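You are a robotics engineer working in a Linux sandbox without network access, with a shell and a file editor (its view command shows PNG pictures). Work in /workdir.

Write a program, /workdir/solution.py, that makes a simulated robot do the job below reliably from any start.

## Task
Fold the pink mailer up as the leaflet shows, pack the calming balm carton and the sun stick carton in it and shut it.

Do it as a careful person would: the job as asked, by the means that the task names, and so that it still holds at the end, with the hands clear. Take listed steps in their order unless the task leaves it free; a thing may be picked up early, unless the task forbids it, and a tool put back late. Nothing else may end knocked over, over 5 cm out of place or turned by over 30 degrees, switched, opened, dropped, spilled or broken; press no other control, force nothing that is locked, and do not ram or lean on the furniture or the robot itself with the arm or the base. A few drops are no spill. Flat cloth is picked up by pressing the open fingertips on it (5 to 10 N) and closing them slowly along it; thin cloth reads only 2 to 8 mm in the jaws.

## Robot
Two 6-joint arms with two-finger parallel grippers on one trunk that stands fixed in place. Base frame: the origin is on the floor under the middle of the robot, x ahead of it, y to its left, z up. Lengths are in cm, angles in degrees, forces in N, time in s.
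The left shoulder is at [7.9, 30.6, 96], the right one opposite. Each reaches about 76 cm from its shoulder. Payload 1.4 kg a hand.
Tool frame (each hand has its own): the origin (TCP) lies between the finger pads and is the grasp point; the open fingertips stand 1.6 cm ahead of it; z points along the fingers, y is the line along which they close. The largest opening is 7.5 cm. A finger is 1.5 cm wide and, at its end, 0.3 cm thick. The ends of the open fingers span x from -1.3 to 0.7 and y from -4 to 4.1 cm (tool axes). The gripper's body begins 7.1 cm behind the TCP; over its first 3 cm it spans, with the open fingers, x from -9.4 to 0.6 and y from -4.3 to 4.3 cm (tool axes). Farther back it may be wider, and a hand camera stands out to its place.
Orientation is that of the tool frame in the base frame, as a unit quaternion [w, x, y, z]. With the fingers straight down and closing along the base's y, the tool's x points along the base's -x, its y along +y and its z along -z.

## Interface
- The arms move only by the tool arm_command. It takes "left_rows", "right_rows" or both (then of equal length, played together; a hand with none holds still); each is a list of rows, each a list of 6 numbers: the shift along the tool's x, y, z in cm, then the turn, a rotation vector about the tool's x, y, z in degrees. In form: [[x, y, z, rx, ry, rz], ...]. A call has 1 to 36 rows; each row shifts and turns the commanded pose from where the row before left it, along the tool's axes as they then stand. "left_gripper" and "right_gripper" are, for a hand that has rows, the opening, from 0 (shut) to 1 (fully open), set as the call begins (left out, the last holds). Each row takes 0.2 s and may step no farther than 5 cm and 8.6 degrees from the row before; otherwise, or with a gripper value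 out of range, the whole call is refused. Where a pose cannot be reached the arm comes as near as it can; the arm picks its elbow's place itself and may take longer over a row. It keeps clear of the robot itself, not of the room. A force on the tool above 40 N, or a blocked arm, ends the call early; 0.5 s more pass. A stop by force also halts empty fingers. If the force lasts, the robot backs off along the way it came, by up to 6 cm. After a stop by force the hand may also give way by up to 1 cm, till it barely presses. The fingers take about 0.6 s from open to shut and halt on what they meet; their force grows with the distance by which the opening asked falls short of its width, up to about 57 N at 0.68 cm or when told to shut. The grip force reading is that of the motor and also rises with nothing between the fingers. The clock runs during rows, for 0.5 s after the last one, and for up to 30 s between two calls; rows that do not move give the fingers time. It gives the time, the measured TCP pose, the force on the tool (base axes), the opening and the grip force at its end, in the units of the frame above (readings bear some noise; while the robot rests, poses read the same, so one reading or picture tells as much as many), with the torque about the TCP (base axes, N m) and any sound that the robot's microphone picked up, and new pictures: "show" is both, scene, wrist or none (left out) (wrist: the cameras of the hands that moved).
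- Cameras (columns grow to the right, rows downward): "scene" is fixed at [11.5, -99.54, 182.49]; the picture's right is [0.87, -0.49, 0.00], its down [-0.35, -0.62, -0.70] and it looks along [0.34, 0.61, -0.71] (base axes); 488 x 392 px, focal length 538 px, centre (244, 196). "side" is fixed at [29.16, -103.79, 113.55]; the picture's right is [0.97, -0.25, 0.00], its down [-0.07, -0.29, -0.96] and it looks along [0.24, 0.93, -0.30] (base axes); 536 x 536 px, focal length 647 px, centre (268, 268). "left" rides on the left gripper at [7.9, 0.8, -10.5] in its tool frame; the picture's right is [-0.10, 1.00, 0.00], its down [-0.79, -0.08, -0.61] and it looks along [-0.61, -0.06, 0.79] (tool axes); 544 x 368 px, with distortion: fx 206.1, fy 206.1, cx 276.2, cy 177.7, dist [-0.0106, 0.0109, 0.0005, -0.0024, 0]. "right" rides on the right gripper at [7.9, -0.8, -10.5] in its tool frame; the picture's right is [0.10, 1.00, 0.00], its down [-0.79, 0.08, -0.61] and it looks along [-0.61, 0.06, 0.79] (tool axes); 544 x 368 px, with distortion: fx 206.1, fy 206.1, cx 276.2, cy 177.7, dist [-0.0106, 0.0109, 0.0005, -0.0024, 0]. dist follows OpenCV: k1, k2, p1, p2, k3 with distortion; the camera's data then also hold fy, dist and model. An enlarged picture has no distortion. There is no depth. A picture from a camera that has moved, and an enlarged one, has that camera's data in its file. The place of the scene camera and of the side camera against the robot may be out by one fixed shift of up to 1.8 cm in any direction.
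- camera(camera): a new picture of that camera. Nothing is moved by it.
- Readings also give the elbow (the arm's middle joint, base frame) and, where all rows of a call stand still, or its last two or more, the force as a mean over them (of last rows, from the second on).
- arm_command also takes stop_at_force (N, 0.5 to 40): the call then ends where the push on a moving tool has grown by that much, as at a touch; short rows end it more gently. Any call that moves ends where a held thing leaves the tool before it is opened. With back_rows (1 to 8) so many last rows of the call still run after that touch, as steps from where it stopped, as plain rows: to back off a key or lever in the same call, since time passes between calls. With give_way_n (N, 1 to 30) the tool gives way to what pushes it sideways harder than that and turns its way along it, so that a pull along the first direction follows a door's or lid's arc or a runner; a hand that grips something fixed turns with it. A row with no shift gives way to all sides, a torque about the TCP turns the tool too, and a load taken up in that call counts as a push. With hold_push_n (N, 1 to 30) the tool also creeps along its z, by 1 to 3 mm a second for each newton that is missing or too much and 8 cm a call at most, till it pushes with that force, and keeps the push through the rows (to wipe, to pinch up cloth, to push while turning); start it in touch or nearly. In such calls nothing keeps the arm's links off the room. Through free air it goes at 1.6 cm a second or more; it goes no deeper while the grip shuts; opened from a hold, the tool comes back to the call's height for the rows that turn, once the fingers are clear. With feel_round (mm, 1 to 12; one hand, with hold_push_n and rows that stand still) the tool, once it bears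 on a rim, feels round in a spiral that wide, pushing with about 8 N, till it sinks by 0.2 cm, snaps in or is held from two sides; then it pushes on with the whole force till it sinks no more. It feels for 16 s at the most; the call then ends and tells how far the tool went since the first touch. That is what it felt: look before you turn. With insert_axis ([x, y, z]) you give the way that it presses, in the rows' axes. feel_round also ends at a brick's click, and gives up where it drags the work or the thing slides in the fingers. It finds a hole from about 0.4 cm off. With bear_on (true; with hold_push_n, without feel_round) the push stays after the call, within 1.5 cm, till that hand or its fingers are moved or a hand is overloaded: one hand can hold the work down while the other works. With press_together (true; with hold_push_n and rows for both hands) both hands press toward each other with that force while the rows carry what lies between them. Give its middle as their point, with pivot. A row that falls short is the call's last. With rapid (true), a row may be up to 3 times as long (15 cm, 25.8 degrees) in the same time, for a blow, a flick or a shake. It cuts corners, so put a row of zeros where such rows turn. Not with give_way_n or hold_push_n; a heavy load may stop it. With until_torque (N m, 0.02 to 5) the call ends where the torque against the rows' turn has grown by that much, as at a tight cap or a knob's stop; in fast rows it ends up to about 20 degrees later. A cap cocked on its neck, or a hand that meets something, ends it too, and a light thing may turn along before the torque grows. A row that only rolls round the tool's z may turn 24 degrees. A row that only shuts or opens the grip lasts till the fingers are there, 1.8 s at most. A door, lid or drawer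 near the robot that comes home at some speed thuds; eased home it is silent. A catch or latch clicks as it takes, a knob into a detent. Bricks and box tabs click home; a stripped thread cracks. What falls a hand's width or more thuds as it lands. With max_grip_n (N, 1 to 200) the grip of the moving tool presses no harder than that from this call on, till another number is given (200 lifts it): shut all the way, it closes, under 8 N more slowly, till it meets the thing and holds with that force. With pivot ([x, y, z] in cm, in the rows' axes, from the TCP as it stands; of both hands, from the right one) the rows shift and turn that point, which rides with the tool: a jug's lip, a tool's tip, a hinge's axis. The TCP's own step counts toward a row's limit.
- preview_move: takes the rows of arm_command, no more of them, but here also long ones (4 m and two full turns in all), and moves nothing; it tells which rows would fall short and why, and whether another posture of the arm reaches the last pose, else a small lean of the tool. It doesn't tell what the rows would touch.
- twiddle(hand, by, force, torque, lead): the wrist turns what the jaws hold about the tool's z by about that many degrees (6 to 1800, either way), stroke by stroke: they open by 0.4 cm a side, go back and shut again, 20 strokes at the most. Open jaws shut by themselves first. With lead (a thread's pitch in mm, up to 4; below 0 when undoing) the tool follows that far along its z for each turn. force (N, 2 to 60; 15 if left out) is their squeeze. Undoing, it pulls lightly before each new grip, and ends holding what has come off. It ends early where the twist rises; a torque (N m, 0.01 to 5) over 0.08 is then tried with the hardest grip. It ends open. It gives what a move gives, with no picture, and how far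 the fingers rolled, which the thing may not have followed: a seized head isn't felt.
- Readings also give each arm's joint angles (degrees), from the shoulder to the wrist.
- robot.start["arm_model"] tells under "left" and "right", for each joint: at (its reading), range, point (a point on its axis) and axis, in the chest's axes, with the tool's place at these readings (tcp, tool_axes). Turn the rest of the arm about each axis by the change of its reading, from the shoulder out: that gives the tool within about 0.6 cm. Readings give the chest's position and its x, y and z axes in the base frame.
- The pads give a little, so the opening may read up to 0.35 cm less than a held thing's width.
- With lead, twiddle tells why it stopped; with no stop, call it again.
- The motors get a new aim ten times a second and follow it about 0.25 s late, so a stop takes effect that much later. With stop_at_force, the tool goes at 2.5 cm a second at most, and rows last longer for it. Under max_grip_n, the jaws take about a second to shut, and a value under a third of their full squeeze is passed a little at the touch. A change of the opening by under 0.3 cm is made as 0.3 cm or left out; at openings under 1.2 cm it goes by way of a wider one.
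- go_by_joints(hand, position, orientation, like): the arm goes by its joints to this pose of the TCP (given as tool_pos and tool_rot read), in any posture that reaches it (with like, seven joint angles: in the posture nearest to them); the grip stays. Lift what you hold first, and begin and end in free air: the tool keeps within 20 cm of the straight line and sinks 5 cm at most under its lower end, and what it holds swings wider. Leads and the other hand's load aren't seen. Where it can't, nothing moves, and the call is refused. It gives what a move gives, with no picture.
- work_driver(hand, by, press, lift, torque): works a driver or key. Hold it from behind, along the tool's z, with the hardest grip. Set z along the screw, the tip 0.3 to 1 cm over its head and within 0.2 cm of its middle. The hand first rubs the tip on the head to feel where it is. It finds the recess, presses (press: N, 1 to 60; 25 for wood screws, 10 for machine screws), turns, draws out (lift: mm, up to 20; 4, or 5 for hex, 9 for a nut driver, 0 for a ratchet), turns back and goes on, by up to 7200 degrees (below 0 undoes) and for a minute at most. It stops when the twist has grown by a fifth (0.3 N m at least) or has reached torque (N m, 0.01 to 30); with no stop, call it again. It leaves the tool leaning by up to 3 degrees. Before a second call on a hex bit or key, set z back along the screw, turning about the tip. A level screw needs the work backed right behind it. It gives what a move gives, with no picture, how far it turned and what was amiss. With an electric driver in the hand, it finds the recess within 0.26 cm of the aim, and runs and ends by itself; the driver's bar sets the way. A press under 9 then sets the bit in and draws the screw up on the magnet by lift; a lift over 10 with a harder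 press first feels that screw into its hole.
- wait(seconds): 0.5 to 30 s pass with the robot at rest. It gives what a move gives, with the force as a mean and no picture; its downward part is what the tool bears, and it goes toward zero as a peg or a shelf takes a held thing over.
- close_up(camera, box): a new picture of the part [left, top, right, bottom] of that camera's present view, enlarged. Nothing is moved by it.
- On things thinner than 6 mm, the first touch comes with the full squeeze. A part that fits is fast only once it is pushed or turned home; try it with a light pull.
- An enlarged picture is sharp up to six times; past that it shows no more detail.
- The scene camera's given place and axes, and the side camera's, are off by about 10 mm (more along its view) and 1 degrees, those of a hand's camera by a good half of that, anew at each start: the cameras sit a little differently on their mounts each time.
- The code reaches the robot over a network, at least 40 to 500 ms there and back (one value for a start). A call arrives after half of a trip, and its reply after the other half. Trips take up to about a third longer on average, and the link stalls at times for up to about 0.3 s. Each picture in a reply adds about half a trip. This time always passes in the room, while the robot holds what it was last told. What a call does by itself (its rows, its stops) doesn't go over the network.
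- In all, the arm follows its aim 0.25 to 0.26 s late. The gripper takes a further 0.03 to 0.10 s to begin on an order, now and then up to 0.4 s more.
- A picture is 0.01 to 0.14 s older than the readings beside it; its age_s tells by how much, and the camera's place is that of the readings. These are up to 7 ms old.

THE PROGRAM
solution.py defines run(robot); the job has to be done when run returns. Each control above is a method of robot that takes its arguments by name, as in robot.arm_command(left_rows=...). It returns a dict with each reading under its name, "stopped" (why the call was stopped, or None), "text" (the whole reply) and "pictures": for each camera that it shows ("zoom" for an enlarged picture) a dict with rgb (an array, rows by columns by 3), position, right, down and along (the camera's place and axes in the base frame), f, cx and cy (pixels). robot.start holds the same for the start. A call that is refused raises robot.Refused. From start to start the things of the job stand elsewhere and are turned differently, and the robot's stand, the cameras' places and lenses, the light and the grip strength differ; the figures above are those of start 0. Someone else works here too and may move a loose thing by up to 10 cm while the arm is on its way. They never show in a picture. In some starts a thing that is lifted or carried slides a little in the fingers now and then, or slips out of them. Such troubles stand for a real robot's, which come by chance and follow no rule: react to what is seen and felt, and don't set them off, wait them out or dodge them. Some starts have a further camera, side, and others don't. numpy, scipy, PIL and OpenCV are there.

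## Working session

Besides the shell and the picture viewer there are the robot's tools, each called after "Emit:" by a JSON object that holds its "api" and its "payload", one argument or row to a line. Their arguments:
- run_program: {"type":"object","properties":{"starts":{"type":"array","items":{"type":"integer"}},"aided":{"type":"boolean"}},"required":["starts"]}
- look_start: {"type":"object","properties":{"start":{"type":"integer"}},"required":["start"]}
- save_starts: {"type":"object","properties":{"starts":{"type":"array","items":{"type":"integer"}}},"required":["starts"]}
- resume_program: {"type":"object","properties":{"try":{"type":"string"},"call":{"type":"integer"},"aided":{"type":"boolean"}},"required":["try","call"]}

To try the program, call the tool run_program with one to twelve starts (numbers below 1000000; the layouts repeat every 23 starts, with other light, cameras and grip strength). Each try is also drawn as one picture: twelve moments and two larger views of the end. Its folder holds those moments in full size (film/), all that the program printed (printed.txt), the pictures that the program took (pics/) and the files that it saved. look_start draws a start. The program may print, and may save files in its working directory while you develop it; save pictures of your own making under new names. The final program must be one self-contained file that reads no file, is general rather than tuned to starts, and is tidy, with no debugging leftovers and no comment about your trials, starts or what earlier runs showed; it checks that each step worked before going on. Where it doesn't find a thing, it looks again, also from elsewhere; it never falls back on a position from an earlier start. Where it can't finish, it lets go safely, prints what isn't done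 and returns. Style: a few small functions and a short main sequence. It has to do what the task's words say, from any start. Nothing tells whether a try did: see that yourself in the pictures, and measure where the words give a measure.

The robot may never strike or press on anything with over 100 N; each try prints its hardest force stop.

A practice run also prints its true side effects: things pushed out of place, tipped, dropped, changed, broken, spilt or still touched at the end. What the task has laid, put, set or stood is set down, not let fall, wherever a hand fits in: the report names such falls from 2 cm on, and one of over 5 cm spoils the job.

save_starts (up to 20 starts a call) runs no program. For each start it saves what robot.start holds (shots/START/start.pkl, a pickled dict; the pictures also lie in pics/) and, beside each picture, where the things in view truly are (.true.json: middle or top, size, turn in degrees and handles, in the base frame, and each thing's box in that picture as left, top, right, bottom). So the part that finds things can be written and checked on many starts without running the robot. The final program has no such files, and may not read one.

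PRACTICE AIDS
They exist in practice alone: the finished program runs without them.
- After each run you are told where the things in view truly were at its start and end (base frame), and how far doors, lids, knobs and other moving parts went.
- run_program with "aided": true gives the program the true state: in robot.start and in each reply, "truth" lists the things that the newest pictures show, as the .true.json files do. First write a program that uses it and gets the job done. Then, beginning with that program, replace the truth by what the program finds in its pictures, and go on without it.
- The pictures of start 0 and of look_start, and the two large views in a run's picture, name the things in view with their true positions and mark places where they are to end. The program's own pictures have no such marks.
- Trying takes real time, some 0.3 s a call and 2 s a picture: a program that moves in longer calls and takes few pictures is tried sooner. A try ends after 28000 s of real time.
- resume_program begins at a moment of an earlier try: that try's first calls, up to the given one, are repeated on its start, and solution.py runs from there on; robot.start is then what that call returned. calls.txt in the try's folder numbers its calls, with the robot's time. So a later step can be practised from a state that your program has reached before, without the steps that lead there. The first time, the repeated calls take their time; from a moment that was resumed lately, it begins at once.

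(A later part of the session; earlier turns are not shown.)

Emit:
{"api": "run_program", "payload": {
  "starts": [89,90,91,92,93,94,95,96,97,98,99,100],
  "aided": true
}}

```text
start 89: the program ran to its end; ended at 1049 s after 546 calls; force stops 0; side effects: none; picture: runs/114_start89/film.png
truly, at the start (base frame, cm): pink mailer middle [55.3, 11.8, 74.1], turned 146.0 degrees; calming balm carton middle [54.3, 35.5, 74.9], turned -167.0 degrees; pink mailer inside top [55.1, 11.4, 74.3], turned 146.0 degrees; sun stick carton middle [67.6, -30.8, 74.9], turned -123.0 degrees; pink mailer tuck flap middle [41.1, -9.7, 74.1], turned to -0.0 degrees (shut 90.0, open 0.0); pink mailer right inner wall middle [39.5, 22.2, 74.1], turned to 0.0 degrees (shut 90.0, open 0.0); pink mailer right wall top middle [42.4, 20.3, 74.1], turned to 0.0 degrees (shut 90.0, open 0.0)
truly, at the end (base frame, cm): pink mailer middle [39.4, -0.1, 74.1], turned -88.0 degrees; calming balm carton middle [38.9, 2.7, 75.2], turned -93.0 degrees; pink mailer inside top [39.8, 0.0, 74.3], turned -88.0 degrees; sun stick carton middle [40.3, -3.4, 75.2], turned -89.0 degrees; pink mailer left wall top middle [39.1, 8.5, 80.4], turned to 93.2 degrees (shut 90.0, open 0.0); pink mailer right wall top middle [39.7, -8.6, 80.4], turned to 93.3 degrees (shut 90.0, open 0.0); pink mailer left front ear middle [35.9, 8.3, 77.2], turned to 89.5 degrees (shut 90.0, open 0.0); pink mailer right front ear middle [36.6, -8.7, 77.2], turned to 89.5 degrees (shut 90.0, open 0.0); pink mailer left outer wall middle [39.1, 8.8, 77.3], turned to 89.6 degrees (shut 90.0, open 0.0); pink mailer left inner wall middle [39.1, 8.1, 77.3], turned to 86.2 degrees (shut 90.0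, open 0.0); pink mailer right outer wall middle [39.7, -8.9, 77.3], turned to 89.6 degrees (shut 90.0, open 0.0); pink mailer left lid wing middle [39.2, 7.4, 77.9], turned to 95.2 degrees (shut 90.0, open 0.0); pink mailer right inner wall middle [39.7, -8.2, 77.3], turned to 86.0 degrees (shut 90.0, open 0.0); pink mailer right lid wing middle [39.8, -7.5, 77.9], turned to 95.0 degrees (shut 90.0, open 0.0); pink mailer left back ear middle [42.2, 8.6, 77.1], turned to 89.5 degrees (shut 90.0, open 0.0); pink mailer right back ear middle [42.8, -8.5, 77.1], turned to 89.5 degrees (shut 90.0, open 0.0)
truly, parts that move: pink mailer tuck flap turns from 90 (shut) to 0 (open) degrees: -0 at the start, -0 to 126.3 on the way, 88.3 at the end; pink mailer right inner wall turns from 90 (shut) to 0 (open) degrees: 0 at the start, -0.1 to 117.7 on the way, 86 at the end; pink mailer right wall top turns from 90 (shut) to 0 (open) degrees: 0 at the start, -0.1 to 98.1 on the way, 93.3 at the end; pink mailer right back ear turns from 90 (shut) to 0 (open) degrees: 0 at the start, -78.5 to 167.3 on the way, 89.5 at the end; pink mailer right outer wall turns from 90 (shut) to 0 (open) degrees: -0 at the start, -0.3 to 90.4 on the way, 89.6 at the end; pink mailer right lid wing turns from 90 (shut) to 0 (open) degrees: 0 at the start, -1.5 to 172 on the way, 95 at the end; pink mailer lid turns from 90 (shut) to 0 (open) degrees: -0 at the start, -61.7 to 91.4 on the way, 91.3 at the end; pink mailer back wall turns from 90 (shut) to 0 (open) degrees: -0 at the start, -0 to 161.1 on the way, 91.1 at the end
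lay_sideways@53:the mailer is not to be seen
crease_front@89:the mailer is not to be seen
crease_back@146:the mailer is not to be seen
546  t=1048 lG=95 rG=95 lFE=90 rFE=90 lBE=90 rBE=90 lO=90 lW=93 lI=86 rO=90 rW=93 rI=86 
The mailer is packed and shut.

start 90: the program ran to its end; ended at 1006 s after 533 calls; force stops 1, the hardest at 41 N; side effects: none; picture: runs/114_start90/film.png
truly, at the start (base frame, cm): pink mailer middle [33.1, 8.2, 74.1], turned -102.0 degrees; calming balm carton middle [50.4, 34.7, 74.9], turned -177.0 degrees; pink mailer inside top [33.5, 8.1, 74.3], turned -102.0 degrees; sun stick carton middle [37.8, -24.7, 74.9], turned 82.0 degrees; pink mailer right inner wall middle [29.1, -10.3, 74.1], turned to 0.0 degrees (shut 90.0, open 0.0); pink mailer right wall top middle [29.8, -7.0, 74.1], turned to 0.0 degrees (shut 90.0, open 0.0); pink mailer right outer wall middle [30.6, -3.6, 74.1], turned to -0.0 degrees (shut 90.0, open 0.0); pink mailer right back ear middle [39.2, -4.4, 74.1], turned to 0.0 degrees (shut 90.0, open 0.0); pink mailer right front ear middle [22.3, -0.7, 74.1], turned to -0.0 degrees (shut 90.0, open 0.0); pink mailer right lid wing middle [48.1, -5.4, 74.1], turned to 0.0 degrees (shut 90.0, open 0.0); pink mailer back wall middle [41.7, 6.3, 74.1], turned to -0.0 degrees (shut 90.0, open 0.0); pink mailer front wall middle [24.6, 10.0, 74.1], turned to 0.0 degrees (shut 90.0, open 0.0); pink mailer lid middle [50.2, 4.4, 74.1], turned to -0.0 degrees (shut 90.0, open 0.0); pink mailer tuck flap middle [58.2, 2.7, 74.1], turned to -0.0 degrees (shut 90.0, open 0.0); pink mailer left back ear middle [43.9, 17.1, 74.1], turned to 0.0 degrees (shut 90.0, open 0.0); pink mailer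 left outer wall middle [35.7, 19.9, 74.1], turned to -0.0 degrees (shut 90.0, open 0.0)
truly, at the end (base frame, cm): pink mailer middle [40.6, -0.6, 74.1], turned -90.0 degrees; calming balm carton middle [41.5, 2.3, 75.2], turned 90.0 degrees; pink mailer inside top [41.0, -0.6, 74.3], turned -90.0 degrees; sun stick carton middle [41.1, -3.8, 75.2], turned 91.0 degrees; pink mailer right wall top middle [40.6, -9.2, 80.4], turned to 91.2 degrees (shut 90.0, open 0.0); pink mailer left wall top middle [40.6, 7.9, 80.4], turned to 93.1 degrees (shut 90.0, open 0.0); pink mailer right front ear middle [37.5, -9.2, 77.2], turned to 89.5 degrees (shut 90.0, open 0.0); pink mailer right outer wall middle [40.6, -9.5, 77.3], turned to 89.6 degrees (shut 90.0, open 0.0); pink mailer left front ear middle [37.4, 7.9, 77.2], turned to 89.5 degrees (shut 90.0, open 0.0); pink mailer right inner wall middle [40.6, -8.8, 77.3], turned to 88.1 degrees (shut 90.0, open 0.0); pink mailer right lid wing middle [40.7, -8.1, 77.9], turned to 95.1 degrees (shut 90.0, open 0.0); pink mailer left outer wall middle [40.6, 8.2, 77.3], turned to 89.6 degrees (shut 90.0, open 0.0); pink mailer left inner wall middle [40.6, 7.5, 77.3], turned to 86.3 degrees (shut 90.0, open 0.0); pink mailer left lid wing middle [40.7, 6.9, 77.9], turned to 94.7 degrees (shut 90.0, open 0.0); pink mailer right back ear middle [43.7, -9.1, 77.1], turned to 89.5 degrees (shut 90.0, open 0.0); pink mailer left back ear middle [43.6, 7.9, 77.1], turned to 89.5 degrees (shut 90.0, open 0.0)
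truly, parts that move: pink mailer right inner wall turns from 90 (shut) to 0 (open) degrees: 0 at the start, -0.1 to 118.9 on the way, 88.1 at the end; pink mailer right wall top turns from 90 (shut) to 0 (open) degrees: 0 at the start, -0.1 to 92.6 on the way, 91.2 at the end; pink mailer right outer wall turns from 90 (shut) to 0 (open) degrees: -0 at the start, -0 to 90.4 on the way, 89.6 at the end; pink mailer right back ear turns from 90 (shut) to 0 (open) degrees: 0 at the start, -78.9 to 169.3 on the way, 89.5 at the end; pink mailer right front ear turns from 90 (shut) to 0 (open) degrees: -0 at the start, -1 to 166.6 on the way, 89.5 at the end; pink mailer right lid wing turns from 90 (shut) to 0 (open) degrees: 0 at the start, -0.9 to 172 on the way, 95.1 at the end; pink mailer back wall turns from 90 (shut) to 0 (open) degrees: -0 at the start, -0 to 161.5 on the way, 91.2 at the end; pink mailer front wall turns from 90 (shut) to 0 (open) degrees: 0 at the start, 0 to 134.8 on the way, 89.2 at the end
533  t=1005 lG=95 rG=95 lFE=90 rFE=90 lBE=90 rBE=90 lO=90 lW=93 lI=86 rO=90 rW=91 rI=88 
The mailer is packed and shut.

start 91: the program ran to its end; ended at 937 s after 544 calls; force stops 0; side effects: none; picture: runs/114_start91/film.png
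truly, at the start (base frame, cm): pink mailer middle [51.8, -2.1, 74.1], turned 73.0 degrees; calming balm carton middle [37.6, 39.4, 74.9], turned -156.0 degrees; pink mailer inside top [51.4, -2.0, 74.3], turned 73.0 degrees; sun stick carton middle [30.5, -26.5, 74.9], turned -155.0 degrees; pink mailer left lid wing middle [32.2, -6.7, 74.1], turned to 0.0 degrees (shut 90.0, open 0.0); pink mailer left back ear middle [40.3, -10.2, 74.1], turned to 0.0 degrees (shut 90.0, open 0.0); pink mailer right lid wing middle [37.9, 12.5, 74.1], turned to 0.0 degrees (shut 90.0, open 0.0); pink mailer tuck flap middle [27.2, 5.3, 74.1], turned to -0.0 degrees (shut 90.0, open 0.0); pink mailer lid middle [35.1, 2.9, 74.1], turned to -0.0 degrees (shut 90.0, open 0.0); pink mailer left wall top middle [47.3, -17.0, 74.1], turned to 0.0 degrees (shut 90.0, open 0.0); pink mailer left inner wall middle [46.4, -20.2, 74.1], turned to 0.0 degrees (shut 90.0, open 0.0); pink mailer left outer wall middle [48.3, -13.6, 74.1], turned to -0.0 degrees (shut 90.0, open 0.0); pink mailer back wall middle [43.3, 0.4, 74.1], turned to -0.0 degrees (shut 90.0, open 0.0); pink mailer right back ear middle [46.7, 10.9, 74.1], turned to 0.0 degrees (shut 90.0, open 0.0); pink mailer left front ear middle [56.9, -15.1, 74.1], turned to -0.0 degrees (shut 90.0, open 0.0); pink mailer right outer wall middle [55.2, 9.4, 74.1], turned to -0.0 degrees (shut 90.0, open 0.0)
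truly, at the end (base frame, cm): pink mailer middle [40.4, -1.3, 74.1], turned -89.0 degrees; calming balm carton middle [41.1, 1.7, 75.2], turned -90.0 degrees; pink mailer inside top [40.8, -1.3, 74.3], turned -89.0 degrees; sun stick carton middle [40.2, -4.4, 75.2], turned -91.0 degrees; pink mailer right wall top middle [40.5, -9.8, 80.4], turned to 93.5 degrees (shut 90.0, open 0.0); pink mailer left wall top middle [40.3, 7.3, 80.4], turned to 92.5 degrees (shut 90.0, open 0.0); pink mailer right front ear middle [37.3, -9.8, 77.2], turned to 89.5 degrees (shut 90.0, open 0.0); pink mailer left front ear middle [37.1, 7.2, 77.2], turned to 89.5 degrees (shut 90.0, open 0.0); pink mailer right outer wall middle [40.5, -10.1, 77.3], turned to 89.6 degrees (shut 90.0, open 0.0); pink mailer left outer wall middle [40.3, 7.6, 77.3], turned to 89.6 degrees (shut 90.0, open 0.0); pink mailer right lid wing middle [40.6, -9.0, 77.9], turned to 90.2 degrees (shut 90.0, open 0.0); pink mailer right inner wall middle [40.5, -9.4, 77.3], turned to 85.8 degrees (shut 90.0, open 0.0); pink mailer left inner wall middle [40.3, 6.9, 77.3], turned to 86.8 degrees (shut 90.0, open 0.0); pink mailer left lid wing middle [40.4, 6.2, 77.9], turned to 94.9 degrees (shut 90.0, open 0.0); pink mailer right back ear middle [43.6, -9.7, 77.1], turned to 89.5 degrees (shut 90.0, open 0.0); pink mailer left back ear middle [43.4, 7.3, 77.1], turned to 89.5 degrees (shut 90.0, open 0.0)
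truly, parts that move: pink mailer left lid wing turns from 90 (shut) to 0 (open) degrees: 0 at the start, 0 to 172 on the way, 94.9 at the end; pink mailer left back ear turns from 90 (shut) to 0 (open) degrees: 0 at the start, -76.3 to 164.2 on the way, 89.5 at the end; pink mailer right lid wing turns from 90 (shut) to 0 (open) degrees: 0 at the start, -7.2 to 172 on the way, 90.2 at the end; pink mailer tuck flap turns from 90 (shut) to 0 (open) degrees: -0 at the start, -0 to 125.3 on the way, 88.3 at the end; pink mailer lid turns from 90 (shut) to 0 (open) degrees: -0 at the start, -61.6 to 91.3 on the way, 91.3 at the end; pink mailer left wall top turns from 90 (shut) to 0 (open) degrees: 0 at the start, 0 to 99 on the way, 92.5 at the end; pink mailer left inner wall turns from 90 (shut) to 0 (open) degrees: 0 at the start, 0 to 116.3 on the way, 86.8 at the end; pink mailer left outer wall turns from 90 (shut) to 0 (open) degrees: -0 at the start, -0 to 90.4 on the way, 89.6 at the end
544  t=936 lG=95 rG=90 lFE=90 rFE=90 lBE=90 rBE=90 lO=90 lW=92 lI=87 rO=90 rW=94 rI=86 
The mailer is packed and shut.

start 92: the program ran to its end; ended at 962 s after 538 calls; force stops 0; side effects: none; picture: runs/114_start92/film.png
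truly, at the start (base frame, cm): pink mailer middle [47.3, -17.9, 74.1], turned -102.0 degrees; calming balm carton middle [66.7, 6.1, 74.9], turned -125.0 degrees; pink mailer inside top [47.7, -18.0, 74.3], turned -102.0 degrees; sun stick carton middle [57.3, -43.7, 74.9], turned -177.0 degrees; pink mailer right inner wall middle [43.3, -36.4, 74.1], turned to 0.0 degrees (shut 90.0, open 0.0); pink mailer right front ear middle [36.5, -26.8, 74.1], turned to -0.0 degrees (shut 90.0, open 0.0); pink mailer right wall top middle [44.1, -33.1, 74.1], turned to 0.0 degrees (shut 90.0, open 0.0); pink mailer right outer wall middle [44.8, -29.7, 74.1], turned to -0.0 degrees (shut 90.0, open 0.0)
truly, at the end (base frame, cm): pink mailer middle [40.8, -0.8, 74.1], turned -90.0 degrees; calming balm carton middle [41.2, 2.3, 75.2], turned -91.0 degrees; pink mailer inside top [41.2, -0.8, 74.3], turned -90.0 degrees; sun stick carton middle [41.6, -3.9, 75.2], turned 91.0 degrees; pink mailer right wall top middle [40.9, -9.3, 80.4], turned to 93.3 degrees (shut 90.0, open 0.0); pink mailer right front ear middle [37.7, -9.3, 77.2], turned to 89.5 degrees (shut 90.0, open 0.0); pink mailer right outer wall middle [40.9, -9.6, 77.3], turned to 89.6 degrees (shut 90.0, open 0.0); pink mailer left wall top middle [40.7, 7.7, 80.4], turned to 94.2 degrees (shut 90.0, open 0.0); pink mailer right inner wall middle [40.9, -8.9, 77.3], turned to 86.0 degrees (shut 90.0, open 0.0); pink mailer right lid wing middle [41.0, -8.3, 77.9], turned to 95.4 degrees (shut 90.0, open 0.0); pink mailer left front ear middle [37.6, 7.7, 77.2], turned to 89.5 degrees (shut 90.0, open 0.0); pink mailer right back ear middle [44.0, -9.3, 77.1], turned to 89.5 degrees (shut 90.0, open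 0.0); pink mailer left outer wall middle [40.7, 8.1, 77.3], turned to 89.6 degrees (shut 90.0, open 0.0); pink mailer left inner wall middle [40.8, 7.4, 77.3], turned to 85.2 degrees (shut 90.0, open 0.0); pink mailer left lid wing middle [40.9, 6.7, 77.9], turned to 95.7 degrees (shut 90.0, open 0.0); pink mailer left back ear middle [43.8, 7.8, 77.1], turned to 89.5 degrees (shut 90.0, open 0.0)
truly, parts that move: pink mailer right inner wall turns from 90 (shut) to 0 (open) degrees: 0 at the start, 0 to 112 on the way, 86 at the end; pink mailer right front ear turns from 90 (shut) to 0 (open) degrees: -0 at the start, -0.2 to 169 on the way, 89.5 at the end; pink mailer right wall top turns from 90 (shut) to 0 (open) degrees: 0 at the start, 0 to 94.4 on the way, 93.3 at the end; pink mailer right outer wall turns from 90 (shut) to 0 (open) degrees: -0 at the start, -0 to 90.4 on the way, 89.6 at the end; pink mailer front wall turns from 90 (shut) to 0 (open) degrees: 0 at the start, 0 to 134.3 on the way, 89.3 at the end; pink mailer left front ear turns from 90 (shut) to 0 (open) degrees: -0 at the start, -0.2 to 164.9 on the way, 89.5 at the end; pink mailer left outer wall turns from 90 (shut) to 0 (open) degrees: -0 at the start, -0 to 90.5 on the way, 89.6 at the end; pink mailer left wall top turns from 90 (shut) to 0 (open) degrees: 0 at the start, 0 to 99.2 on the way, 94.2 at the end
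538  t=961 lG=96 rG=95 lFE=90 rFE=90 lBE=90 rBE=90 lO=90 lW=94 lI=85 rO=90 rW=93 rI=86 
The mailer is packed and shut.

start 93: the program ran to its end; ended at 611 s after 350 calls; force stops 1, the hardest at 40 N; side effects: none; picture: runs/114_start93/film.png
truly, at the start (base frame, cm): pink mailer middle [50.6, -15.2, 74.1], turned -16.0 degrees; calming balm carton middle [47.9, 23.8, 74.9], turned -126.0 degrees; pink mailer inside top [50.7, -14.8, 74.3], turned -16.0 degrees; sun stick carton middle [54.6, -43.5, 74.9], turned -178.0 degrees
truly, at the end (base frame, cm): pink mailer middle [45.1, -4.5, 79.4], turned -88.0 degrees; calming balm carton middle [42.6, 46.9, 74.9], turned -90.0 degrees; pink mailer inside top [45.3, -4.5, 79.1], turned -88.0 degrees; sun stick carton middle [44.1, -46.8, 74.9], turned 92.0 degrees; pink mailer left inner wall middle [44.6, 14.4, 79.6], turned to 1.2 degrees (shut 90.0, open 0.0); pink mailer right front ear middle [47.2, -12.9, 83.4], turned to 89.5 degrees (shut 90.0, open 0.0); pink mailer left wall top middle [44.5, 11.0, 79.5], turned to 1.1 degrees (shut 90.0, open 0.0); pink mailer right outer wall middle [48.4, -13.2, 80.5], turned to 89.6 degrees (shut 90.0, open 0.0); pink mailer right inner wall middle [48.4, -12.5, 80.5], turned to 87.1 degrees (shut 90.0, open 0.0); pink mailer left outer wall middle [44.6, 7.5, 79.5], turned to 0.8 degrees (shut 90.0, open 0.0); pink mailer right wall top middle [51.3, -12.8, 81.6], turned to 92.2 degrees (shut 90.0, open 0.0); pink mailer front wall middle [46.0, -4.5, 85.8], turned to 89.7 degrees (shut 90.0, open 0.0); pink mailer right back ear middle [49.3, -12.8, 77.5], turned to 89.5 degrees (shut 90.0, open 0.0); pink mailer left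 front ear middle [46.5, 4.3, 83.5], turned to 84.5 degrees (shut 90.0, open 0.0); pink mailer left back ear middle [48.7, 4.2, 77.6], turned to 90.5 degrees (shut 90.0, open 0.0); pink mailer back wall middle [50.0, -4.3, 75.2], turned to 89.7 degrees (shut 90.0, open 0.0)
truly, parts that move: pink mailer left wall top turns from 90 (shut) to 0 (open) degrees: 0 at the start, -0.2 to 2.4 on the way, 1.1 at the end; pink mailer left inner wall turns from 90 (shut) to 0 (open) degrees: 0 at the start, 0 to 2 on the way, 1.2 at the end; pink mailer left outer wall turns from 90 (shut) to 0 (open) degrees: -0 at the start, -0.2 to 3.7 on the way, 0.8 at the end; pink mailer left front ear turns from 90 (shut) to 0 (open) degrees: -0 at the start, -0 to 163.5 on the way, 84.5 at the end; pink mailer left back ear turns from 90 (shut) to 0 (open) degrees: 0 at the start, -78.9 to 172 on the way, 90.5 at the end; pink mailer left lid wing turns from 90 (shut) to 0 (open) degrees: 0 at the start, 0 to 0.1 on the way, 0.1 at the end; pink mailer front wall turns from 90 (shut) to 0 (open) degrees: 0 at the start, 0 to 130.9 on the way, 89.7 at the end; pink mailer back wall turns from 90 (shut) to 0 (open) degrees: -0 at the start, -0 to 161.8 on the way, 89.7 at the end
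close_side@281:stopped in row 4 (left hand): the force on th
close_side@312:the mailer is not to be seen
close_side@341:the mailer is not to be seen
344  t=598 F=90 B=90 lFE=84 rFE=90 lBE=90 rBE=90 rO=90 rW=92 rI=87 
Not done: folding the left side, packing the calming balm, packing the sun stick, folding the tuck flap, folding the wings, shutting the lid

start 94: the program ran to its end; ended at 1027 s after 504 calls; force stops 0; side effects: none; picture: runs/114_start94/film.png
truly, at the start (base frame, cm): pink mailer middle [41.9, 2.6, 74.1], turned -139.0 degrees; calming balm carton middle [40.3, 26.8, 74.9], turned 79.0 degrees; pink mailer inside top [42.2, 2.3, 74.3], turned -139.0 degrees; sun stick carton middle [48.9, -41.9, 74.9], turned -174.0 degrees; pink mailer right back ear middle [39.4, -11.1, 74.1], turned to 0.0 degrees (shut 90.0, open 0.0); pink mailer right lid wing middle [46.0, -17.1, 74.1], turned to 0.0 degrees (shut 90.0, open 0.0); pink mailer right inner wall middle [27.7, -9.9, 74.1], turned to 0.0 degrees (shut 90.0, open 0.0); pink mailer right wall top middle [30.3, -7.6, 74.1], turned to 0.0 degrees (shut 90.0, open 0.0); pink mailer front wall middle [36.1, 9.2, 74.1], turned to 0.0 degrees (shut 90.0, open 0.0); pink mailer right outer wall middle [32.9, -5.3, 74.1], turned to -0.0 degrees (shut 90.0, open 0.0); pink mailer right front ear middle [27.9, 1.9, 74.1], turned to -0.0 degrees (shut 90.0, open 0.0); pink mailer left front ear middle [44.4, 16.4, 74.1], turned to -0.0 degrees (shut 90.0, open 0.0); pink mailer back wall middle [47.8, -4.0, 74.1], turned to -0.0 degrees (shut 90.0, open 0.0); pink mailer lid middle [53.5, -10.5, 74.1], turned to -0.0 degrees (shut 90.0, open 0.0); pink mailer left outer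 wall middle [50.9, 10.6, 74.1], turned to -0.0 degrees (shut 90.0, open 0.0); pink mailer tuck flap middle [58.9, -16.7, 74.1], turned to -0.0 degrees (shut 90.0, open 0.0)
truly, at the end (base frame, cm): pink mailer middle [41.3, 0.3, 74.1], turned -91.0 degrees; calming balm carton middle [42.2, 3.1, 75.2], turned 89.0 degrees; pink mailer inside top [41.7, 0.2, 74.3], turned -91.0 degrees; sun stick carton middle [41.9, -2.9, 75.2], turned -90.0 degrees; pink mailer left wall top middle [41.5, 8.8, 80.4], turned to 93.9 degrees (shut 90.0, open 0.0); pink mailer right wall top middle [41.2, -8.3, 80.4], turned to 93.7 degrees (shut 90.0, open 0.0); pink mailer left front ear middle [38.3, 8.8, 77.2], turned to 89.5 degrees (shut 90.0, open 0.0); pink mailer right front ear middle [38.0, -8.2, 77.2], turned to 89.5 degrees (shut 90.0, open 0.0); pink mailer left outer wall middle [41.5, 9.1, 77.3], turned to 89.6 degrees (shut 90.0, open 0.0); pink mailer right outer wall middle [41.1, -8.6, 77.3], turned to 89.6 degrees (shut 90.0, open 0.0); pink mailer left inner wall middle [41.5, 8.4, 77.3], turned to 85.5 degrees (shut 90.0, open 0.0); pink mailer left lid wing middle [41.6, 7.8, 77.9], turned to 92.5 degrees (shut 90.0, open 0.0); pink mailer right inner wall middle [41.2, -7.9, 77.3], turned to 85.7 degrees (shut 90.0, open 0.0); pink mailer right lid wing middle [41.3, -7.2, 77.9], turned to 95.7 degrees (shut 90.0, open 0.0); pink mailer right back ear middle [44.2, -8.3, 77.1], turned to 89.5 degrees (shut 90.0, open 0.0); pink mailer left back ear middle [44.6, 8.7, 77.1], turned to 89.5 degrees (shut 90.0, open 0.0)
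truly, parts that move: pink mailer right back ear turns from 90 (shut) to 0 (open) degrees: 0 at the start, -76.3 to 172 on the way, 89.5 at the end; pink mailer right lid wing turns from 90 (shut) to 0 (open) degrees: 0 at the start, -1.5 to 172 on the way, 95.7 at the end; pink mailer right inner wall turns from 90 (shut) to 0 (open) degrees: 0 at the start, 0 to 115.7 on the way, 85.7 at the end; pink mailer right wall top turns from 90 (shut) to 0 (open) degrees: 0 at the start, -0.1 to 95 on the way, 93.7 at the end; pink mailer front wall turns from 90 (shut) to 0 (open) degrees: 0 at the start, 0 to 132.3 on the way, 89.3 at the end; pink mailer right outer wall turns from 90 (shut) to 0 (open) degrees: -0 at the start, -0 to 90.4 on the way, 89.6 at the end; pink mailer right front ear turns from 90 (shut) to 0 (open) degrees: -0 at the start, -0 to 164.7 on the way, 89.5 at the end; pink mailer left front ear turns from 90 (shut) to 0 (open) degrees: -0 at the start, -0 to 162 on the way, 89.5 at the end
504  t=1026 lG=92 rG=96 lFE=90 rFE=90 lBE=90 rBE=90 lO=90 lW=94 lI=86 rO=90 rW=94 rI=86 
The mailer is packed and shut.

start 95: the program ran to its end; ended at 880 s after 518 calls; force stops 0; side effects: none; picture: runs/114_start95/film.png
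truly, at the start (base frame, cm): pink mailer middle [42.1, 7.6, 74.1], turned -155.0 degrees; calming balm carton middle [61.2, 44.0, 74.9], turned -21.0 degrees; pink mailer inside top [42.3, 7.2, 74.3], turned -155.0 degrees; sun stick carton middle [27.8, -12.2, 74.9], turned -175.0 degrees; pink mailer right inner wall middle [24.9, -0.4, 74.1], turned to 0.0 degrees (shut 90.0, open 0.0); pink mailer right wall top middle [28.1, 1.1, 74.1], turned to 0.0 degrees (shut 90.0, open 0.0); pink mailer right back ear middle [35.8, -4.9, 74.1], turned to 0.0 degrees (shut 90.0, open 0.0); pink mailer right outer wall middle [31.2, 2.5, 74.1], turned to -0.0 degrees (shut 90.0, open 0.0); pink mailer right lid wing middle [40.4, -12.5, 74.1], turned to 0.0 degrees (shut 90.0, open 0.0); pink mailer right front ear middle [28.5, 10.8, 74.1], turned to -0.0 degrees (shut 90.0, open 0.0); pink mailer back wall middle [45.8, -0.4, 74.1], turned to -0.0 degrees (shut 90.0, open 0.0); pink mailer lid middle [49.4, -8.2, 74.1], turned to -0.0 degrees (shut 90.0, open 0.0); pink mailer front wall middle [38.4, 15.6, 74.1], turned to 0.0 degrees (shut 90.0, open 0.0); pink mailer tuck flap middle [52.9, -15.7, 74.1], turned to -0.0 degrees (shut 90.0, open 0.0); pink mailer left back ear middle [55.7, 4.4, 74.1], turned to 0.0 degrees (shut 90.0, open 0.0); pink mailer left lid wing middle [58.5, -4.0, 74.1], turned to 0.0 degrees (shut 90.0, open 0.0)
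truly, at the end (base frame, cm): pink mailer middle [40.9, 0.3, 74.1], turned -91.0 degrees; calming balm carton middle [41.9, 3.0, 75.2], turned -90.0 degrees; pink mailer inside top [41.3, 0.2, 74.3], turned -91.0 degrees; sun stick carton middle [41.2, -3.3, 75.2], turned 89.0 degrees; pink mailer left wall top middle [41.1, 8.8, 80.4], turned to 91.6 degrees (shut 90.0, open 0.0); pink mailer right wall top middle [40.7, -8.3, 80.4], turned to 93.6 degrees (shut 90.0, open 0.0); pink mailer left front ear middle [37.9, 8.8, 77.2], turned to 89.5 degrees (shut 90.0, open 0.0); pink mailer left outer wall middle [41.1, 9.1, 77.3], turned to 89.6 degrees (shut 90.0, open 0.0); pink mailer right front ear middle [37.5, -8.2, 77.2], turned to 89.5 degrees (shut 90.0, open 0.0); pink mailer left inner wall middle [41.1, 8.4, 77.3], turned to 87.8 degrees (shut 90.0, open 0.0); pink mailer left lid wing middle [41.2, 7.8, 77.9], turned to 94.0 degrees (shut 90.0, open 0.0); pink mailer right outer wall middle [40.7, -8.6, 77.3], turned to 89.6 degrees (shut 90.0, open 0.0); pink mailer right inner wall middle [40.7, -7.9, 77.3], turned to 85.7 degrees (shut 90.0, open 0.0); pink mailer right lid wing middle [40.8, -7.2, 77.9], turned to 95.1 degrees (shut 90.0, open 0.0); pink mailer left back ear middle [44.2, 8.7, 77.1], turned to 89.5 degrees (shut 90.0, open 0.0); pink mailer right back ear middle [43.8, -8.3, 77.1], turned to 89.5 degrees (shut 90.0, open 0.0)
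truly, parts that move: pink mailer right inner wall turns from 90 (shut) to 0 (open) degrees: 0 at the start, 0 to 111.7 on the way, 85.7 at the end; pink mailer right wall top turns from 90 (shut) to 0 (open) degrees: 0 at the start, 0 to 98.2 on the way, 93.6 at the end; pink mailer right back ear turns from 90 (shut) to 0 (open) degrees: 0 at the start, -78.9 to 168.3 on the way, 89.5 at the end; pink mailer right outer wall turns from 90 (shut) to 0 (open) degrees: -0 at the start, -0 to 90.6 on the way, 89.6 at the end; pink mailer right lid wing turns from 90 (shut) to 0 (open) degrees: 0 at the start, -1.4 to 172 on the way, 95.1 at the end; pink mailer right front ear turns from 90 (shut) to 0 (open) degrees: -0 at the start, -0 to 168.5 on the way, 89.5 at the end; pink mailer back wall turns from 90 (shut) to 0 (open) degrees: -0 at the start, -0 to 161.4 on the way, 91.1 at the end; pink mailer lid turns from 90 (shut) to 0 (open) degrees: -0 at the start, -62.2 to 91.3 on the way, 91.3 at the end
518  t=880 lG=94 rG=95 lFE=90 rFE=90 lBE=90 rBE=90 lO=90 lW=92 lI=88 rO=90 rW=94 rI=86 
The mailer is packed and shut.

start 96: the program ran to its end; ended at 918 s after 503 calls; force stops 0; side effects: none; picture: runs/114_start96/film.png
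truly, at the start (base frame, cm): pink mailer middle [45.9, 9.2, 74.1], turned -5.0 degrees; calming balm carton middle [32.3, 39.5, 74.9], turned -28.0 degrees; pink mailer inside top [45.9, 9.6, 74.3], turned -5.0 degrees; sun stick carton middle [54.7, -21.1, 74.9], turned -112.0 degrees; pink mailer left lid wing middle [37.6, 27.5, 74.1], turned to 0.0 degrees (shut 90.0, open 0.0); pink mailer left back ear middle [35.8, 18.8, 74.1], turned to 0.0 degrees (shut 90.0, open 0.0); pink mailer lid middle [47.6, 26.5, 74.1], turned to -0.0 degrees (shut 90.0, open 0.0); pink mailer back wall middle [46.7, 17.9, 74.1], turned to -0.0 degrees (shut 90.0, open 0.0); pink mailer tuck flap middle [48.4, 34.8, 74.1], turned to -0.0 degrees (shut 90.0, open 0.0); pink mailer left wall top middle [30.5, 10.6, 74.1], turned to 0.0 degrees (shut 90.0, open 0.0); pink mailer left outer wall middle [34.0, 10.3, 74.1], turned to -0.0 degrees (shut 90.0, open 0.0); pink mailer left inner wall middle [27.1, 11.0, 74.1], turned to 0.0 degrees (shut 90.0, open 0.0); pink mailer right lid wing middle [57.6, 25.6, 74.1], turned to 0.0 degrees (shut 90.0, open 0.0); pink mailer left front ear middle [34.1, 1.6, 74.1], turned to -0.0 degrees (shut 90.0, open 0.0); pink mailer right back ear middle [57.7, 16.7, 74.1], turned to 0.0 degrees (shut 90.0, open 0.0); pink mailer front wall middle [45.1, 0.4, 74.1], turned to 0.0 degrees (shut 90.0, open 0.0)
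truly, at the end (base frame, cm): pink mailer middle [40.5, 0.6, 74.1], turned -90.0 degrees; calming balm carton middle [40.8, 3.6, 75.2], turned -87.0 degrees; pink mailer inside top [40.9, 0.6, 74.3], turned -90.0 degrees; sun stick carton middle [41.6, -2.5, 75.2], turned -87.0 degrees; pink mailer left wall top middle [40.6, 9.1, 80.4], turned to 91.7 degrees (shut 90.0, open 0.0); pink mailer right wall top middle [40.4, -8.0, 80.4], turned to 92.8 degrees (shut 90.0, open 0.0); pink mailer left front ear middle [37.4, 9.1, 77.2], turned to 89.5 degrees (shut 90.0, open 0.0); pink mailer right front ear middle [37.3, -7.9, 77.2], turned to 89.5 degrees (shut 90.0, open 0.0); pink mailer left outer wall middle [40.6, 9.4, 77.3], turned to 89.6 degrees (shut 90.0, open 0.0); pink mailer right outer wall middle [40.4, -8.3, 77.3], turned to 89.6 degrees (shut 90.0, open 0.0); pink mailer left inner wall middle [40.6, 8.7, 77.3], turned to 87.6 degrees (shut 90.0, open 0.0); pink mailer left lid wing middle [40.7, 8.0, 77.9], turned to 95.2 degrees (shut 90.0, open 0.0); pink mailer right inner wall middle [40.4, -7.6, 77.3], turned to 86.5 degrees (shut 90.0, open 0.0); pink mailer right lid wing middle [40.5, -6.9, 77.9], turned to 95.0 degrees (shut 90.0, open 0.0); pink mailer left back ear middle [43.6, 9.0, 77.1], turned to 89.5 degrees (shut 90.0, open 0.0); pink mailer right back ear middle [43.5, -8.0, 77.1], turned to 89.5 degrees (shut 90.0, open 0.0)
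truly, parts that move: pink mailer left lid wing turns from 90 (shut) to 0 (open) degrees: 0 at the start, 0 to 172 on the way, 95.2 at the end; pink mailer left back ear turns from 90 (shut) to 0 (open) degrees: 0 at the start, -78.3 to 166.5 on the way, 89.5 at the end; pink mailer lid turns from 90 (shut) to 0 (open) degrees: -0 at the start, -60.8 to 91.2 on the way, 91.2 at the end; pink mailer back wall turns from 90 (shut) to 0 (open) degrees: -0 at the start, -0 to 161 on the way, 91.2 at the end; pink mailer tuck flap turns from 90 (shut) to 0 (open) degrees: -0 at the start, -0 to 129.8 on the way, 88.4 at the end; pink mailer left wall top turns from 90 (shut) to 0 (open) degrees: 0 at the start, 0 to 99.3 on the way, 91.7 at the end; pink mailer left outer wall turns from 90 (shut) to 0 (open) degrees: -0 at the start, -0 to 90.5 on the way, 89.6 at the end; pink mailer left inner wall turns from 90 (shut) to 0 (open) degrees: 0 at the start, 0 to 111 on the way, 87.6 at the end
503  t=917 lG=95 rG=95 lFE=90 rFE=90 lBE=90 rBE=90 lO=90 lW=92 lI=88 rO=90 rW=93 rI=86 
The mailer is packed and shut.

start 97: the program ran to its end; ended at 956 s after 543 calls; force stops 0; side effects: none; picture: runs/114_start97/film.png
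truly, at the start (base frame, cm): pink mailer middle [47.1, 16.5, 74.1], turned -56.0 degrees; calming balm carton middle [41.2, 46.6, 74.9], turned -137.0 degrees; pink mailer inside top [47.4, 16.7, 74.3], turned -56.0 degrees; sun stick carton middle [50.8, -9.3, 74.9], turned 66.0 degrees; pink mailer left inner wall middle [36.5, 32.2, 74.1], turned to 0.0 degrees (shut 90.0, open 0.0); pink mailer left wall top middle [38.5, 29.4, 74.1], turned to 0.0 degrees (shut 90.0, open 0.0); pink mailer left outer wall middle [40.4, 26.5, 74.1], turned to -0.0 degrees (shut 90.0, open 0.0); pink mailer left back ear middle [48.2, 30.5, 74.1], turned to 0.0 degrees (shut 90.0, open 0.0)
truly, at the end (base frame, cm): pink mailer middle [39.7, -0.9, 74.1], turned -94.0 degrees; calming balm carton middle [40.8, 2.1, 75.2], turned -94.0 degrees; pink mailer inside top [40.1, -0.9, 74.3], turned -94.0 degrees; sun stick carton middle [39.4, -4.3, 75.2], turned 86.0 degrees; pink mailer right wall top middle [39.1, -9.4, 80.4], turned to 90.7 degrees (shut 90.0, open 0.0); pink mailer right front ear middle [36.0, -9.2, 77.2], turned to 89.5 degrees (shut 90.0, open 0.0); pink mailer left wall top middle [40.3, 7.6, 80.4], turned to 93.5 degrees (shut 90.0, open 0.0); pink mailer right outer wall middle [39.1, -9.7, 77.3], turned to 89.6 degrees (shut 90.0, open 0.0); pink mailer right inner wall middle [39.2, -9.0, 77.3], turned to 88.6 degrees (shut 90.0, open 0.0); pink mailer left front ear middle [37.1, 7.8, 77.2], turned to 89.5 degrees (shut 90.0, open 0.0); pink mailer right lid wing middle [39.3, -8.4, 77.9], turned to 95.1 degrees (shut 90.0, open 0.0); pink mailer left outer wall middle [40.3, 8.0, 77.3], turned to 89.6 degrees (shut 90.0, open 0.0); pink mailer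 right back ear middle [42.2, -9.6, 77.1], turned to 89.5 degrees (shut 90.0, open 0.0); pink mailer left inner wall middle [40.2, 7.3, 77.3], turned to 85.8 degrees (shut 90.0, open 0.0); pink mailer left lid wing middle [40.3, 6.6, 77.9], turned to 94.7 degrees (shut 90.0, open 0.0); pink mailer left back ear middle [43.4, 7.4, 77.1], turned to 89.5 degrees (shut 90.0, open 0.0)
truly, parts that move: pink mailer left inner wall turns from 90 (shut) to 0 (open) degrees: 0 at the start, 0 to 118.4 on the way, 85.8 at the end; pink mailer left wall top turns from 90 (shut) to 0 (open) degrees: 0 at the start, 0 to 98.7 on the way, 93.5 at the end; pink mailer left outer wall turns from 90 (shut) to 0 (open) degrees: -0 at the start, -0 to 90.4 on the way, 89.6 at the end; pink mailer left back ear turns from 90 (shut) to 0 (open) degrees: 0 at the start, -78.2 to 164.1 on the way, 89.5 at the end; pink mailer left front ear turns from 90 (shut) to 0 (open) degrees: -0 at the start, -0 to 168.5 on the way, 89.5 at the end; pink mailer front wall turns from 90 (shut) to 0 (open) degrees: 0 at the start, 0 to 132.8 on the way, 89.3 at the end; pink mailer right front ear turns from 90 (shut) to 0 (open) degrees: -0 at the start, -0 to 168.8 on the way, 89.5 at the end; pink mailer back wall turns from 90 (shut) to 0 (open) degrees: -0 at the start, -0 to 161 on the way, 90.9 at the end
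543  t=955 lG=95 rG=95 lFE=90 rFE=90 lBE=90 rBE=90 lO=90 lW=94 lI=86 rO=90 rW=91 rI=89 
The mailer is packed and shut.

start 98: the program ran to its end; ended at 1037 s after 618 calls; force stops 0; side effects: none; picture: runs/114_start98/film.png
truly, at the start (base frame, cm): pink mailer middle [32.9, -3.2, 74.1], turned -94.0 degrees; calming balm carton middle [49.3, 18.1, 74.9], turned 89.0 degrees; pink mailer inside top [33.3, -3.2, 74.3], turned -94.0 degrees; sun stick carton middle [48.3, -26.5, 74.9], turned -84.0 degrees; pink mailer right inner wall middle [31.4, -22.0, 74.1], turned to 0.0 degrees (shut 90.0, open 0.0); pink mailer right wall top middle [31.7, -18.6, 74.1], turned to 0.0 degrees (shut 90.0, open 0.0); pink mailer right outer wall middle [32.0, -15.1, 74.1], turned to -0.0 degrees (shut 90.0, open 0.0); pink mailer right back ear middle [40.7, -14.8, 74.1], turned to 0.0 degrees (shut 90.0, open 0.0); pink mailer right front ear middle [23.4, -13.5, 74.1], turned to -0.0 degrees (shut 90.0, open 0.0); pink mailer right lid wing middle [49.5, -14.5, 74.1], turned to 0.0 degrees (shut 90.0, open 0.0); pink mailer back wall middle [41.6, -3.8, 74.1], turned to -0.0 degrees (shut 90.0, open 0.0); pink mailer front wall middle [24.1, -2.5, 74.1], turned to -0.0 degrees (shut 90.0, open 0.0); pink mailer lid middle [50.2, -4.5, 74.1], turned to -0.0 degrees (shut 90.0, open 0.0); pink mailer tuck flap middle [58.5, -5.1, 74.1], turned to -0.0 degrees (shut 90.0, open 0.0); pink mailer left back ear middle [42.3, 7.1, 74.1], turned to 0.0 degrees (shut 90.0, open 0.0); pink mailer left outer wall middle [33.8, 8.8, 74.1], turned to -0.0 degrees (shut 90.0, open 0.0)
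truly, at the end (base frame, cm): pink mailer middle [39.4, 0.1, 74.1], turned -85.0 degrees; calming balm carton middle [39.7, 3.1, 75.2], turned 94.0 degrees; pink mailer inside top [39.8, 0.2, 74.3], turned -85.0 degrees; sun stick carton middle [40.6, -2.5, 75.2], turned -86.0 degrees; pink mailer left lid wing middle [39.0, 7.6, 83.1], turned to 94.6 degrees (shut 90.0, open 0.0); pink mailer left wall top middle [38.6, 8.6, 80.5], turned to 88.4 degrees (shut 90.0, open 0.0); pink mailer right lid wing middle [40.4, -7.3, 83.1], turned to 95.8 degrees (shut 90.0, open 0.0); pink mailer left front ear middle [35.5, 8.3, 77.1], turned to 89.5 degrees (shut 90.0, open 0.0); pink mailer left outer wall middle [38.6, 9.0, 77.3], turned to 89.6 degrees (shut 90.0, open 0.0); pink mailer right wall top middle [40.2, -8.3, 80.4], turned to 91.1 degrees (shut 90.0, open 0.0); pink mailer left inner wall middle [38.7, 8.3, 77.4], turned to 90.9 degrees (shut 90.0, open 0.0); pink mailer right front ear middle [37.1, -8.6, 77.1], turned to 89.5 degrees (shut 90.0, open 0.0); pink mailer left back ear middle [41.8, 8.9, 77.1], turned to 89.5 degrees (shut 90.0, open 0.0); pink mailer right outer wall middle [40.3, -8.7, 77.3], turned to 89.6 degrees (shut 90.0, open 0.0); pink mailer right inner wall middle [40.2, -8.0, 77.3], turned to 88.2 degrees (shut 90.0, open 0.0); pink mailer tuck flap middle [35.5, -0.2, 87.2], turned to 81.1 degrees (shut 90.0, open 0.0)
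truly, parts that move: pink mailer right inner wall turns from 90 (shut) to 0 (open) degrees: 0 at the start, 0 to 119.1 on the way, 88.2 at the end; pink mailer right wall top turns from 90 (shut) to 0 (open) degrees: 0 at the start, 0 to 97.8 on the way, 91.1 at the end; pink mailer right outer wall turns from 90 (shut) to 0 (open) degrees: -0 at the start, -0 to 90.4 on the way, 89.6 at the end; pink mailer right back ear turns from 90 (shut) to 0 (open) degrees: 0 at the start, -77 to 172 on the way, 89.5 at the end; pink mailer right front ear turns from 90 (shut) to 0 (open) degrees: -0 at the start, -0 to 152.2 on the way, 89.5 at the end; pink mailer right lid wing turns from 90 (shut) to 0 (open) degrees: 0 at the start, -1.2 to 172 on the way, 95.8 at the end; pink mailer back wall turns from 90 (shut) to 0 (open) degrees: -0 at the start, -0 to 160.7 on the way, 90.4 at the end; pink mailer front wall turns from 90 (shut) to 0 (open) degrees: -0 at the start, -0 to 126 on the way, 90.6 at the end
pack@373:the calming balm carton is not in the hand
fold_wings@522:the mailer is not to be seen
shut_lid@559:the mailer is not to be seen
shut_lid@615:the lid does not stay shut
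  FAILED [('shut_lid', 1420)]
618  t=1037 T=81 lG=95 rG=96 lFE=90 rFE=90 lBE=90 lO=90 lW=88 lI=91 rO=90 rW=91 rI=88

start 99: the program ran to its end; ended at 882 s after 503 calls; force stops 0; side effects: none; picture: runs/114_start99/film.png
truly, at the start (base frame, cm): pink mailer middle [51.2, -10.1, 74.1], turned 158.0 degrees; calming balm carton middle [60.9, 24.0, 74.9], turned 162.0 degrees; pink mailer inside top [51.0, -10.5, 74.3], turned 158.0 degrees; sun stick carton middle [44.1, -44.7, 74.9], turned -150.0 degrees; pink mailer tuck flap middle [41.6, -33.9, 74.1], turned to -0.0 degrees (shut 90.0, open 0.0); pink mailer right lid wing middle [35.4, -22.6, 74.1], turned to 0.0 degrees (shut 90.0, open 0.0); pink mailer lid middle [44.7, -26.3, 74.1], turned to -0.0 degrees (shut 90.0, open 0.0)
truly, at the end (base frame, cm): pink mailer middle [39.7, -0.9, 74.1], turned -91.0 degrees; calming balm carton middle [40.7, 2.2, 75.2], turned -91.0 degrees; pink mailer inside top [40.1, -0.9, 74.3], turned -91.0 degrees; sun stick carton middle [39.7, -4.2, 75.2], turned -88.0 degrees; pink mailer right wall top middle [39.5, -9.4, 80.4], turned to 91.3 degrees (shut 90.0, open 0.0); pink mailer right front ear middle [36.3, -9.3, 77.2], turned to 89.5 degrees (shut 90.0, open 0.0); pink mailer left wall top middle [39.9, 7.6, 80.4], turned to 92.9 degrees (shut 90.0, open 0.0); pink mailer right outer wall middle [39.5, -9.8, 77.3], turned to 89.6 degrees (shut 90.0, open 0.0); pink mailer right inner wall middle [39.5, -9.0, 77.3], turned to 88.0 degrees (shut 90.0, open 0.0); pink mailer right lid wing middle [39.6, -8.4, 77.9], turned to 94.6 degrees (shut 90.0, open 0.0); pink mailer left front ear middle [36.7, 7.7, 77.2], turned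 to 89.5 degrees (shut 90.0, open 0.0); pink mailer left outer wall middle [39.9, 7.9, 77.3], turned to 89.6 degrees (shut 90.0, open 0.0); pink mailer right back ear middle [42.6, -9.5, 77.1], turned to 89.5 degrees (shut 90.0, open 0.0); pink mailer left inner wall middle [39.9, 7.2, 77.3], turned to 86.4 degrees (shut 90.0, open 0.0); pink mailer left lid wing middle [40.0, 6.6, 77.9], turned to 94.3 degrees (shut 90.0, open 0.0); pink mailer left back ear middle [43.0, 7.5, 77.1], turned to 89.5 degrees (shut 90.0, open 0.0)
truly, parts that move: pink mailer tuck flap turns from 90 (shut) to 0 (open) degrees: -0 at the start, -0 to 129.6 on the way, 88.2 at the end; pink mailer right lid wing turns from 90 (shut) to 0 (open) degrees: 0 at the start, -1.5 to 172 on the way, 94.6 at the end; pink mailer lid turns from 90 (shut) to 0 (open) degrees: -0 at the start, -58.8 to 91.4 on the way, 91.4 at the end; pink mailer right back ear turns from 90 (shut) to 0 (open) degrees: 0 at the start, -76.4 to 159.6 on the way, 89.5 at the end; pink mailer right wall top turns from 90 (shut) to 0 (open) degrees: 0 at the start, 0 to 96.2 on the way, 91.3 at the end; pink mailer right outer wall turns from 90 (shut) to 0 (open) degrees: -0 at the start, -0 to 90.4 on the way, 89.6 at the end; pink mailer right inner wall turns from 90 (shut) to 0 (open) degrees: 0 at the start, 0 to 114.4 on the way, 88 at the end; pink mailer back wall turns from 90 (shut) to 0 (open) degrees: -0 at the start, -0 to 160.4 on the way, 91 at the end
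503  t=881 lG=94 rG=95 lFE=90 rFE=90 lBE=90 rBE=90 lO=90 lW=93 lI=86 rO=90 rW=91 rI=88 
The mailer is packed and shut.

start 100: the program ran to its end; ended at 866 s after 504 calls; force stops 0; side effects: none; picture: runs/114_start100/film.png
truly, at the start (base frame, cm): pink mailer middle [39.6, 6.8, 74.1], turned -107.0 degrees; calming balm carton middle [56.4, 37.8, 74.9], turned -48.0 degrees; pink mailer inside top [40.0, 6.6, 74.3], turned -107.0 degrees; sun stick carton middle [53.2, -22.6, 74.9], turned -118.0 degrees; pink mailer left front ear middle [34.5, 19.8, 74.1], turned to -0.0 degrees (shut 90.0, open 0.0); pink mailer left inner wall middle [45.1, 24.9, 74.1], turned to 0.0 degrees (shut 90.0, open 0.0); pink mailer right inner wall middle [34.2, -11.3, 74.1], turned to 0.0 degrees (shut 90.0, open 0.0); pink mailer left wall top middle [44.1, 21.6, 74.1], turned to 0.0 degrees (shut 90.0, open 0.0); pink mailer right wall top middle [35.2, -8.1, 74.1], turned to 0.0 degrees (shut 90.0, open 0.0); pink mailer left outer wall middle [43.1, 18.3, 74.1], turned to -0.0 degrees (shut 90.0, open 0.0)
truly, at the end (base frame, cm): pink mailer middle [39.8, 0.1, 74.1], turned -89.0 degrees; calming balm carton middle [39.7, 2.8, 75.2], turned -90.0 degrees; pink mailer inside top [40.2, 0.1, 74.3], turned -89.0 degrees; sun stick carton middle [40.1, -3.2, 75.2], turned -89.0 degrees; pink mailer left wall top middle [39.7, 8.7, 80.5], turned to 90.4 degrees (shut 90.0, open 0.0); pink mailer right wall top middle [39.9, -8.4, 80.4], turned to 93.6 degrees (shut 90.0, open 0.0); pink mailer left front ear middle [36.5, 8.6, 77.2], turned to 89.5 degrees (shut 90.0, open 0.0); pink mailer left outer wall middle [39.7, 9.0, 77.3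], turned to 89.6 degrees (shut 90.0, open 0.0); pink mailer right front ear middle [36.7, -8.4, 77.2], turned to 89.5 degrees (shut 90.0, open 0.0); pink mailer left inner wall middle [39.7, 8.3, 77.3], turned to 88.9 degrees (shut 90.0, open 0.0); pink mailer left lid wing middle [39.8, 7.6, 77.9], turned to 94.9 degrees (shut 90.0, open 0.0); pink mailer right outer wall middle [39.9, -8.7, 77.3], turned to 89.6 degrees (shut 90.0, open 0.0); pink mailer right inner wall middle [39.9, -8.0, 77.3], turned to 85.8 degrees (shut 90.0, open 0.0); pink mailer right lid wing middle [40.0, -7.4, 77.9], turned to 95.1 degrees (shut 90.0, open 0.0); pink mailer left back ear middle [42.8, 8.7, 77.1], turned to 89.5 degrees (shut 90.0, open 0.0); pink mailer right back ear middle [43.0, -8.3, 77.1], turned to 89.5 degrees (shut 90.0, open 0.0)
truly, parts that move: pink mailer left front ear turns from 90 (shut) to 0 (open) degrees: -0 at the start, -0.1 to 169 on the way, 89.5 at the end; pink mailer left inner wall turns from 90 (shut) to 0 (open) degrees: 0 at the start, 0 to 110.8 on the way, 88.9 at the end; pink mailer right inner wall turns from 90 (shut) to 0 (open) degrees: 0 at the start, 0 to 110.2 on the way, 85.8 at the end; pink mailer left wall top turns from 90 (shut) to 0 (open) degrees: 0 at the start, 0 to 99.5 on the way, 90.4 at the end; pink mailer right wall top turns from 90 (shut) to 0 (open) degrees: 0 at the start, 0 to 97.7 on the way, 93.6 at the end; pink mailer left outer wall turns from 90 (shut) to 0 (open) degrees: -0 at the start, -0 to 90.5 on the way, 89.6 at the end; pink mailer front wall turns from 90 (shut) to 0 (open) degrees: 0 at the start, 0 to 131.7 on the way, 89.3 at the end; pink mailer right outer wall turns from 90 (shut) to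 0 (open) degrees: -0 at the start, -0 to 90.5 on the way, 89.6 at the end
504  t=866 lG=95 rG=95 lFE=90 rFE=90 lBE=90 rBE=90 lO=90 lW=90 lI=89 rO=90 rW=94 rI=86 
The mailer is packed and shut.
```

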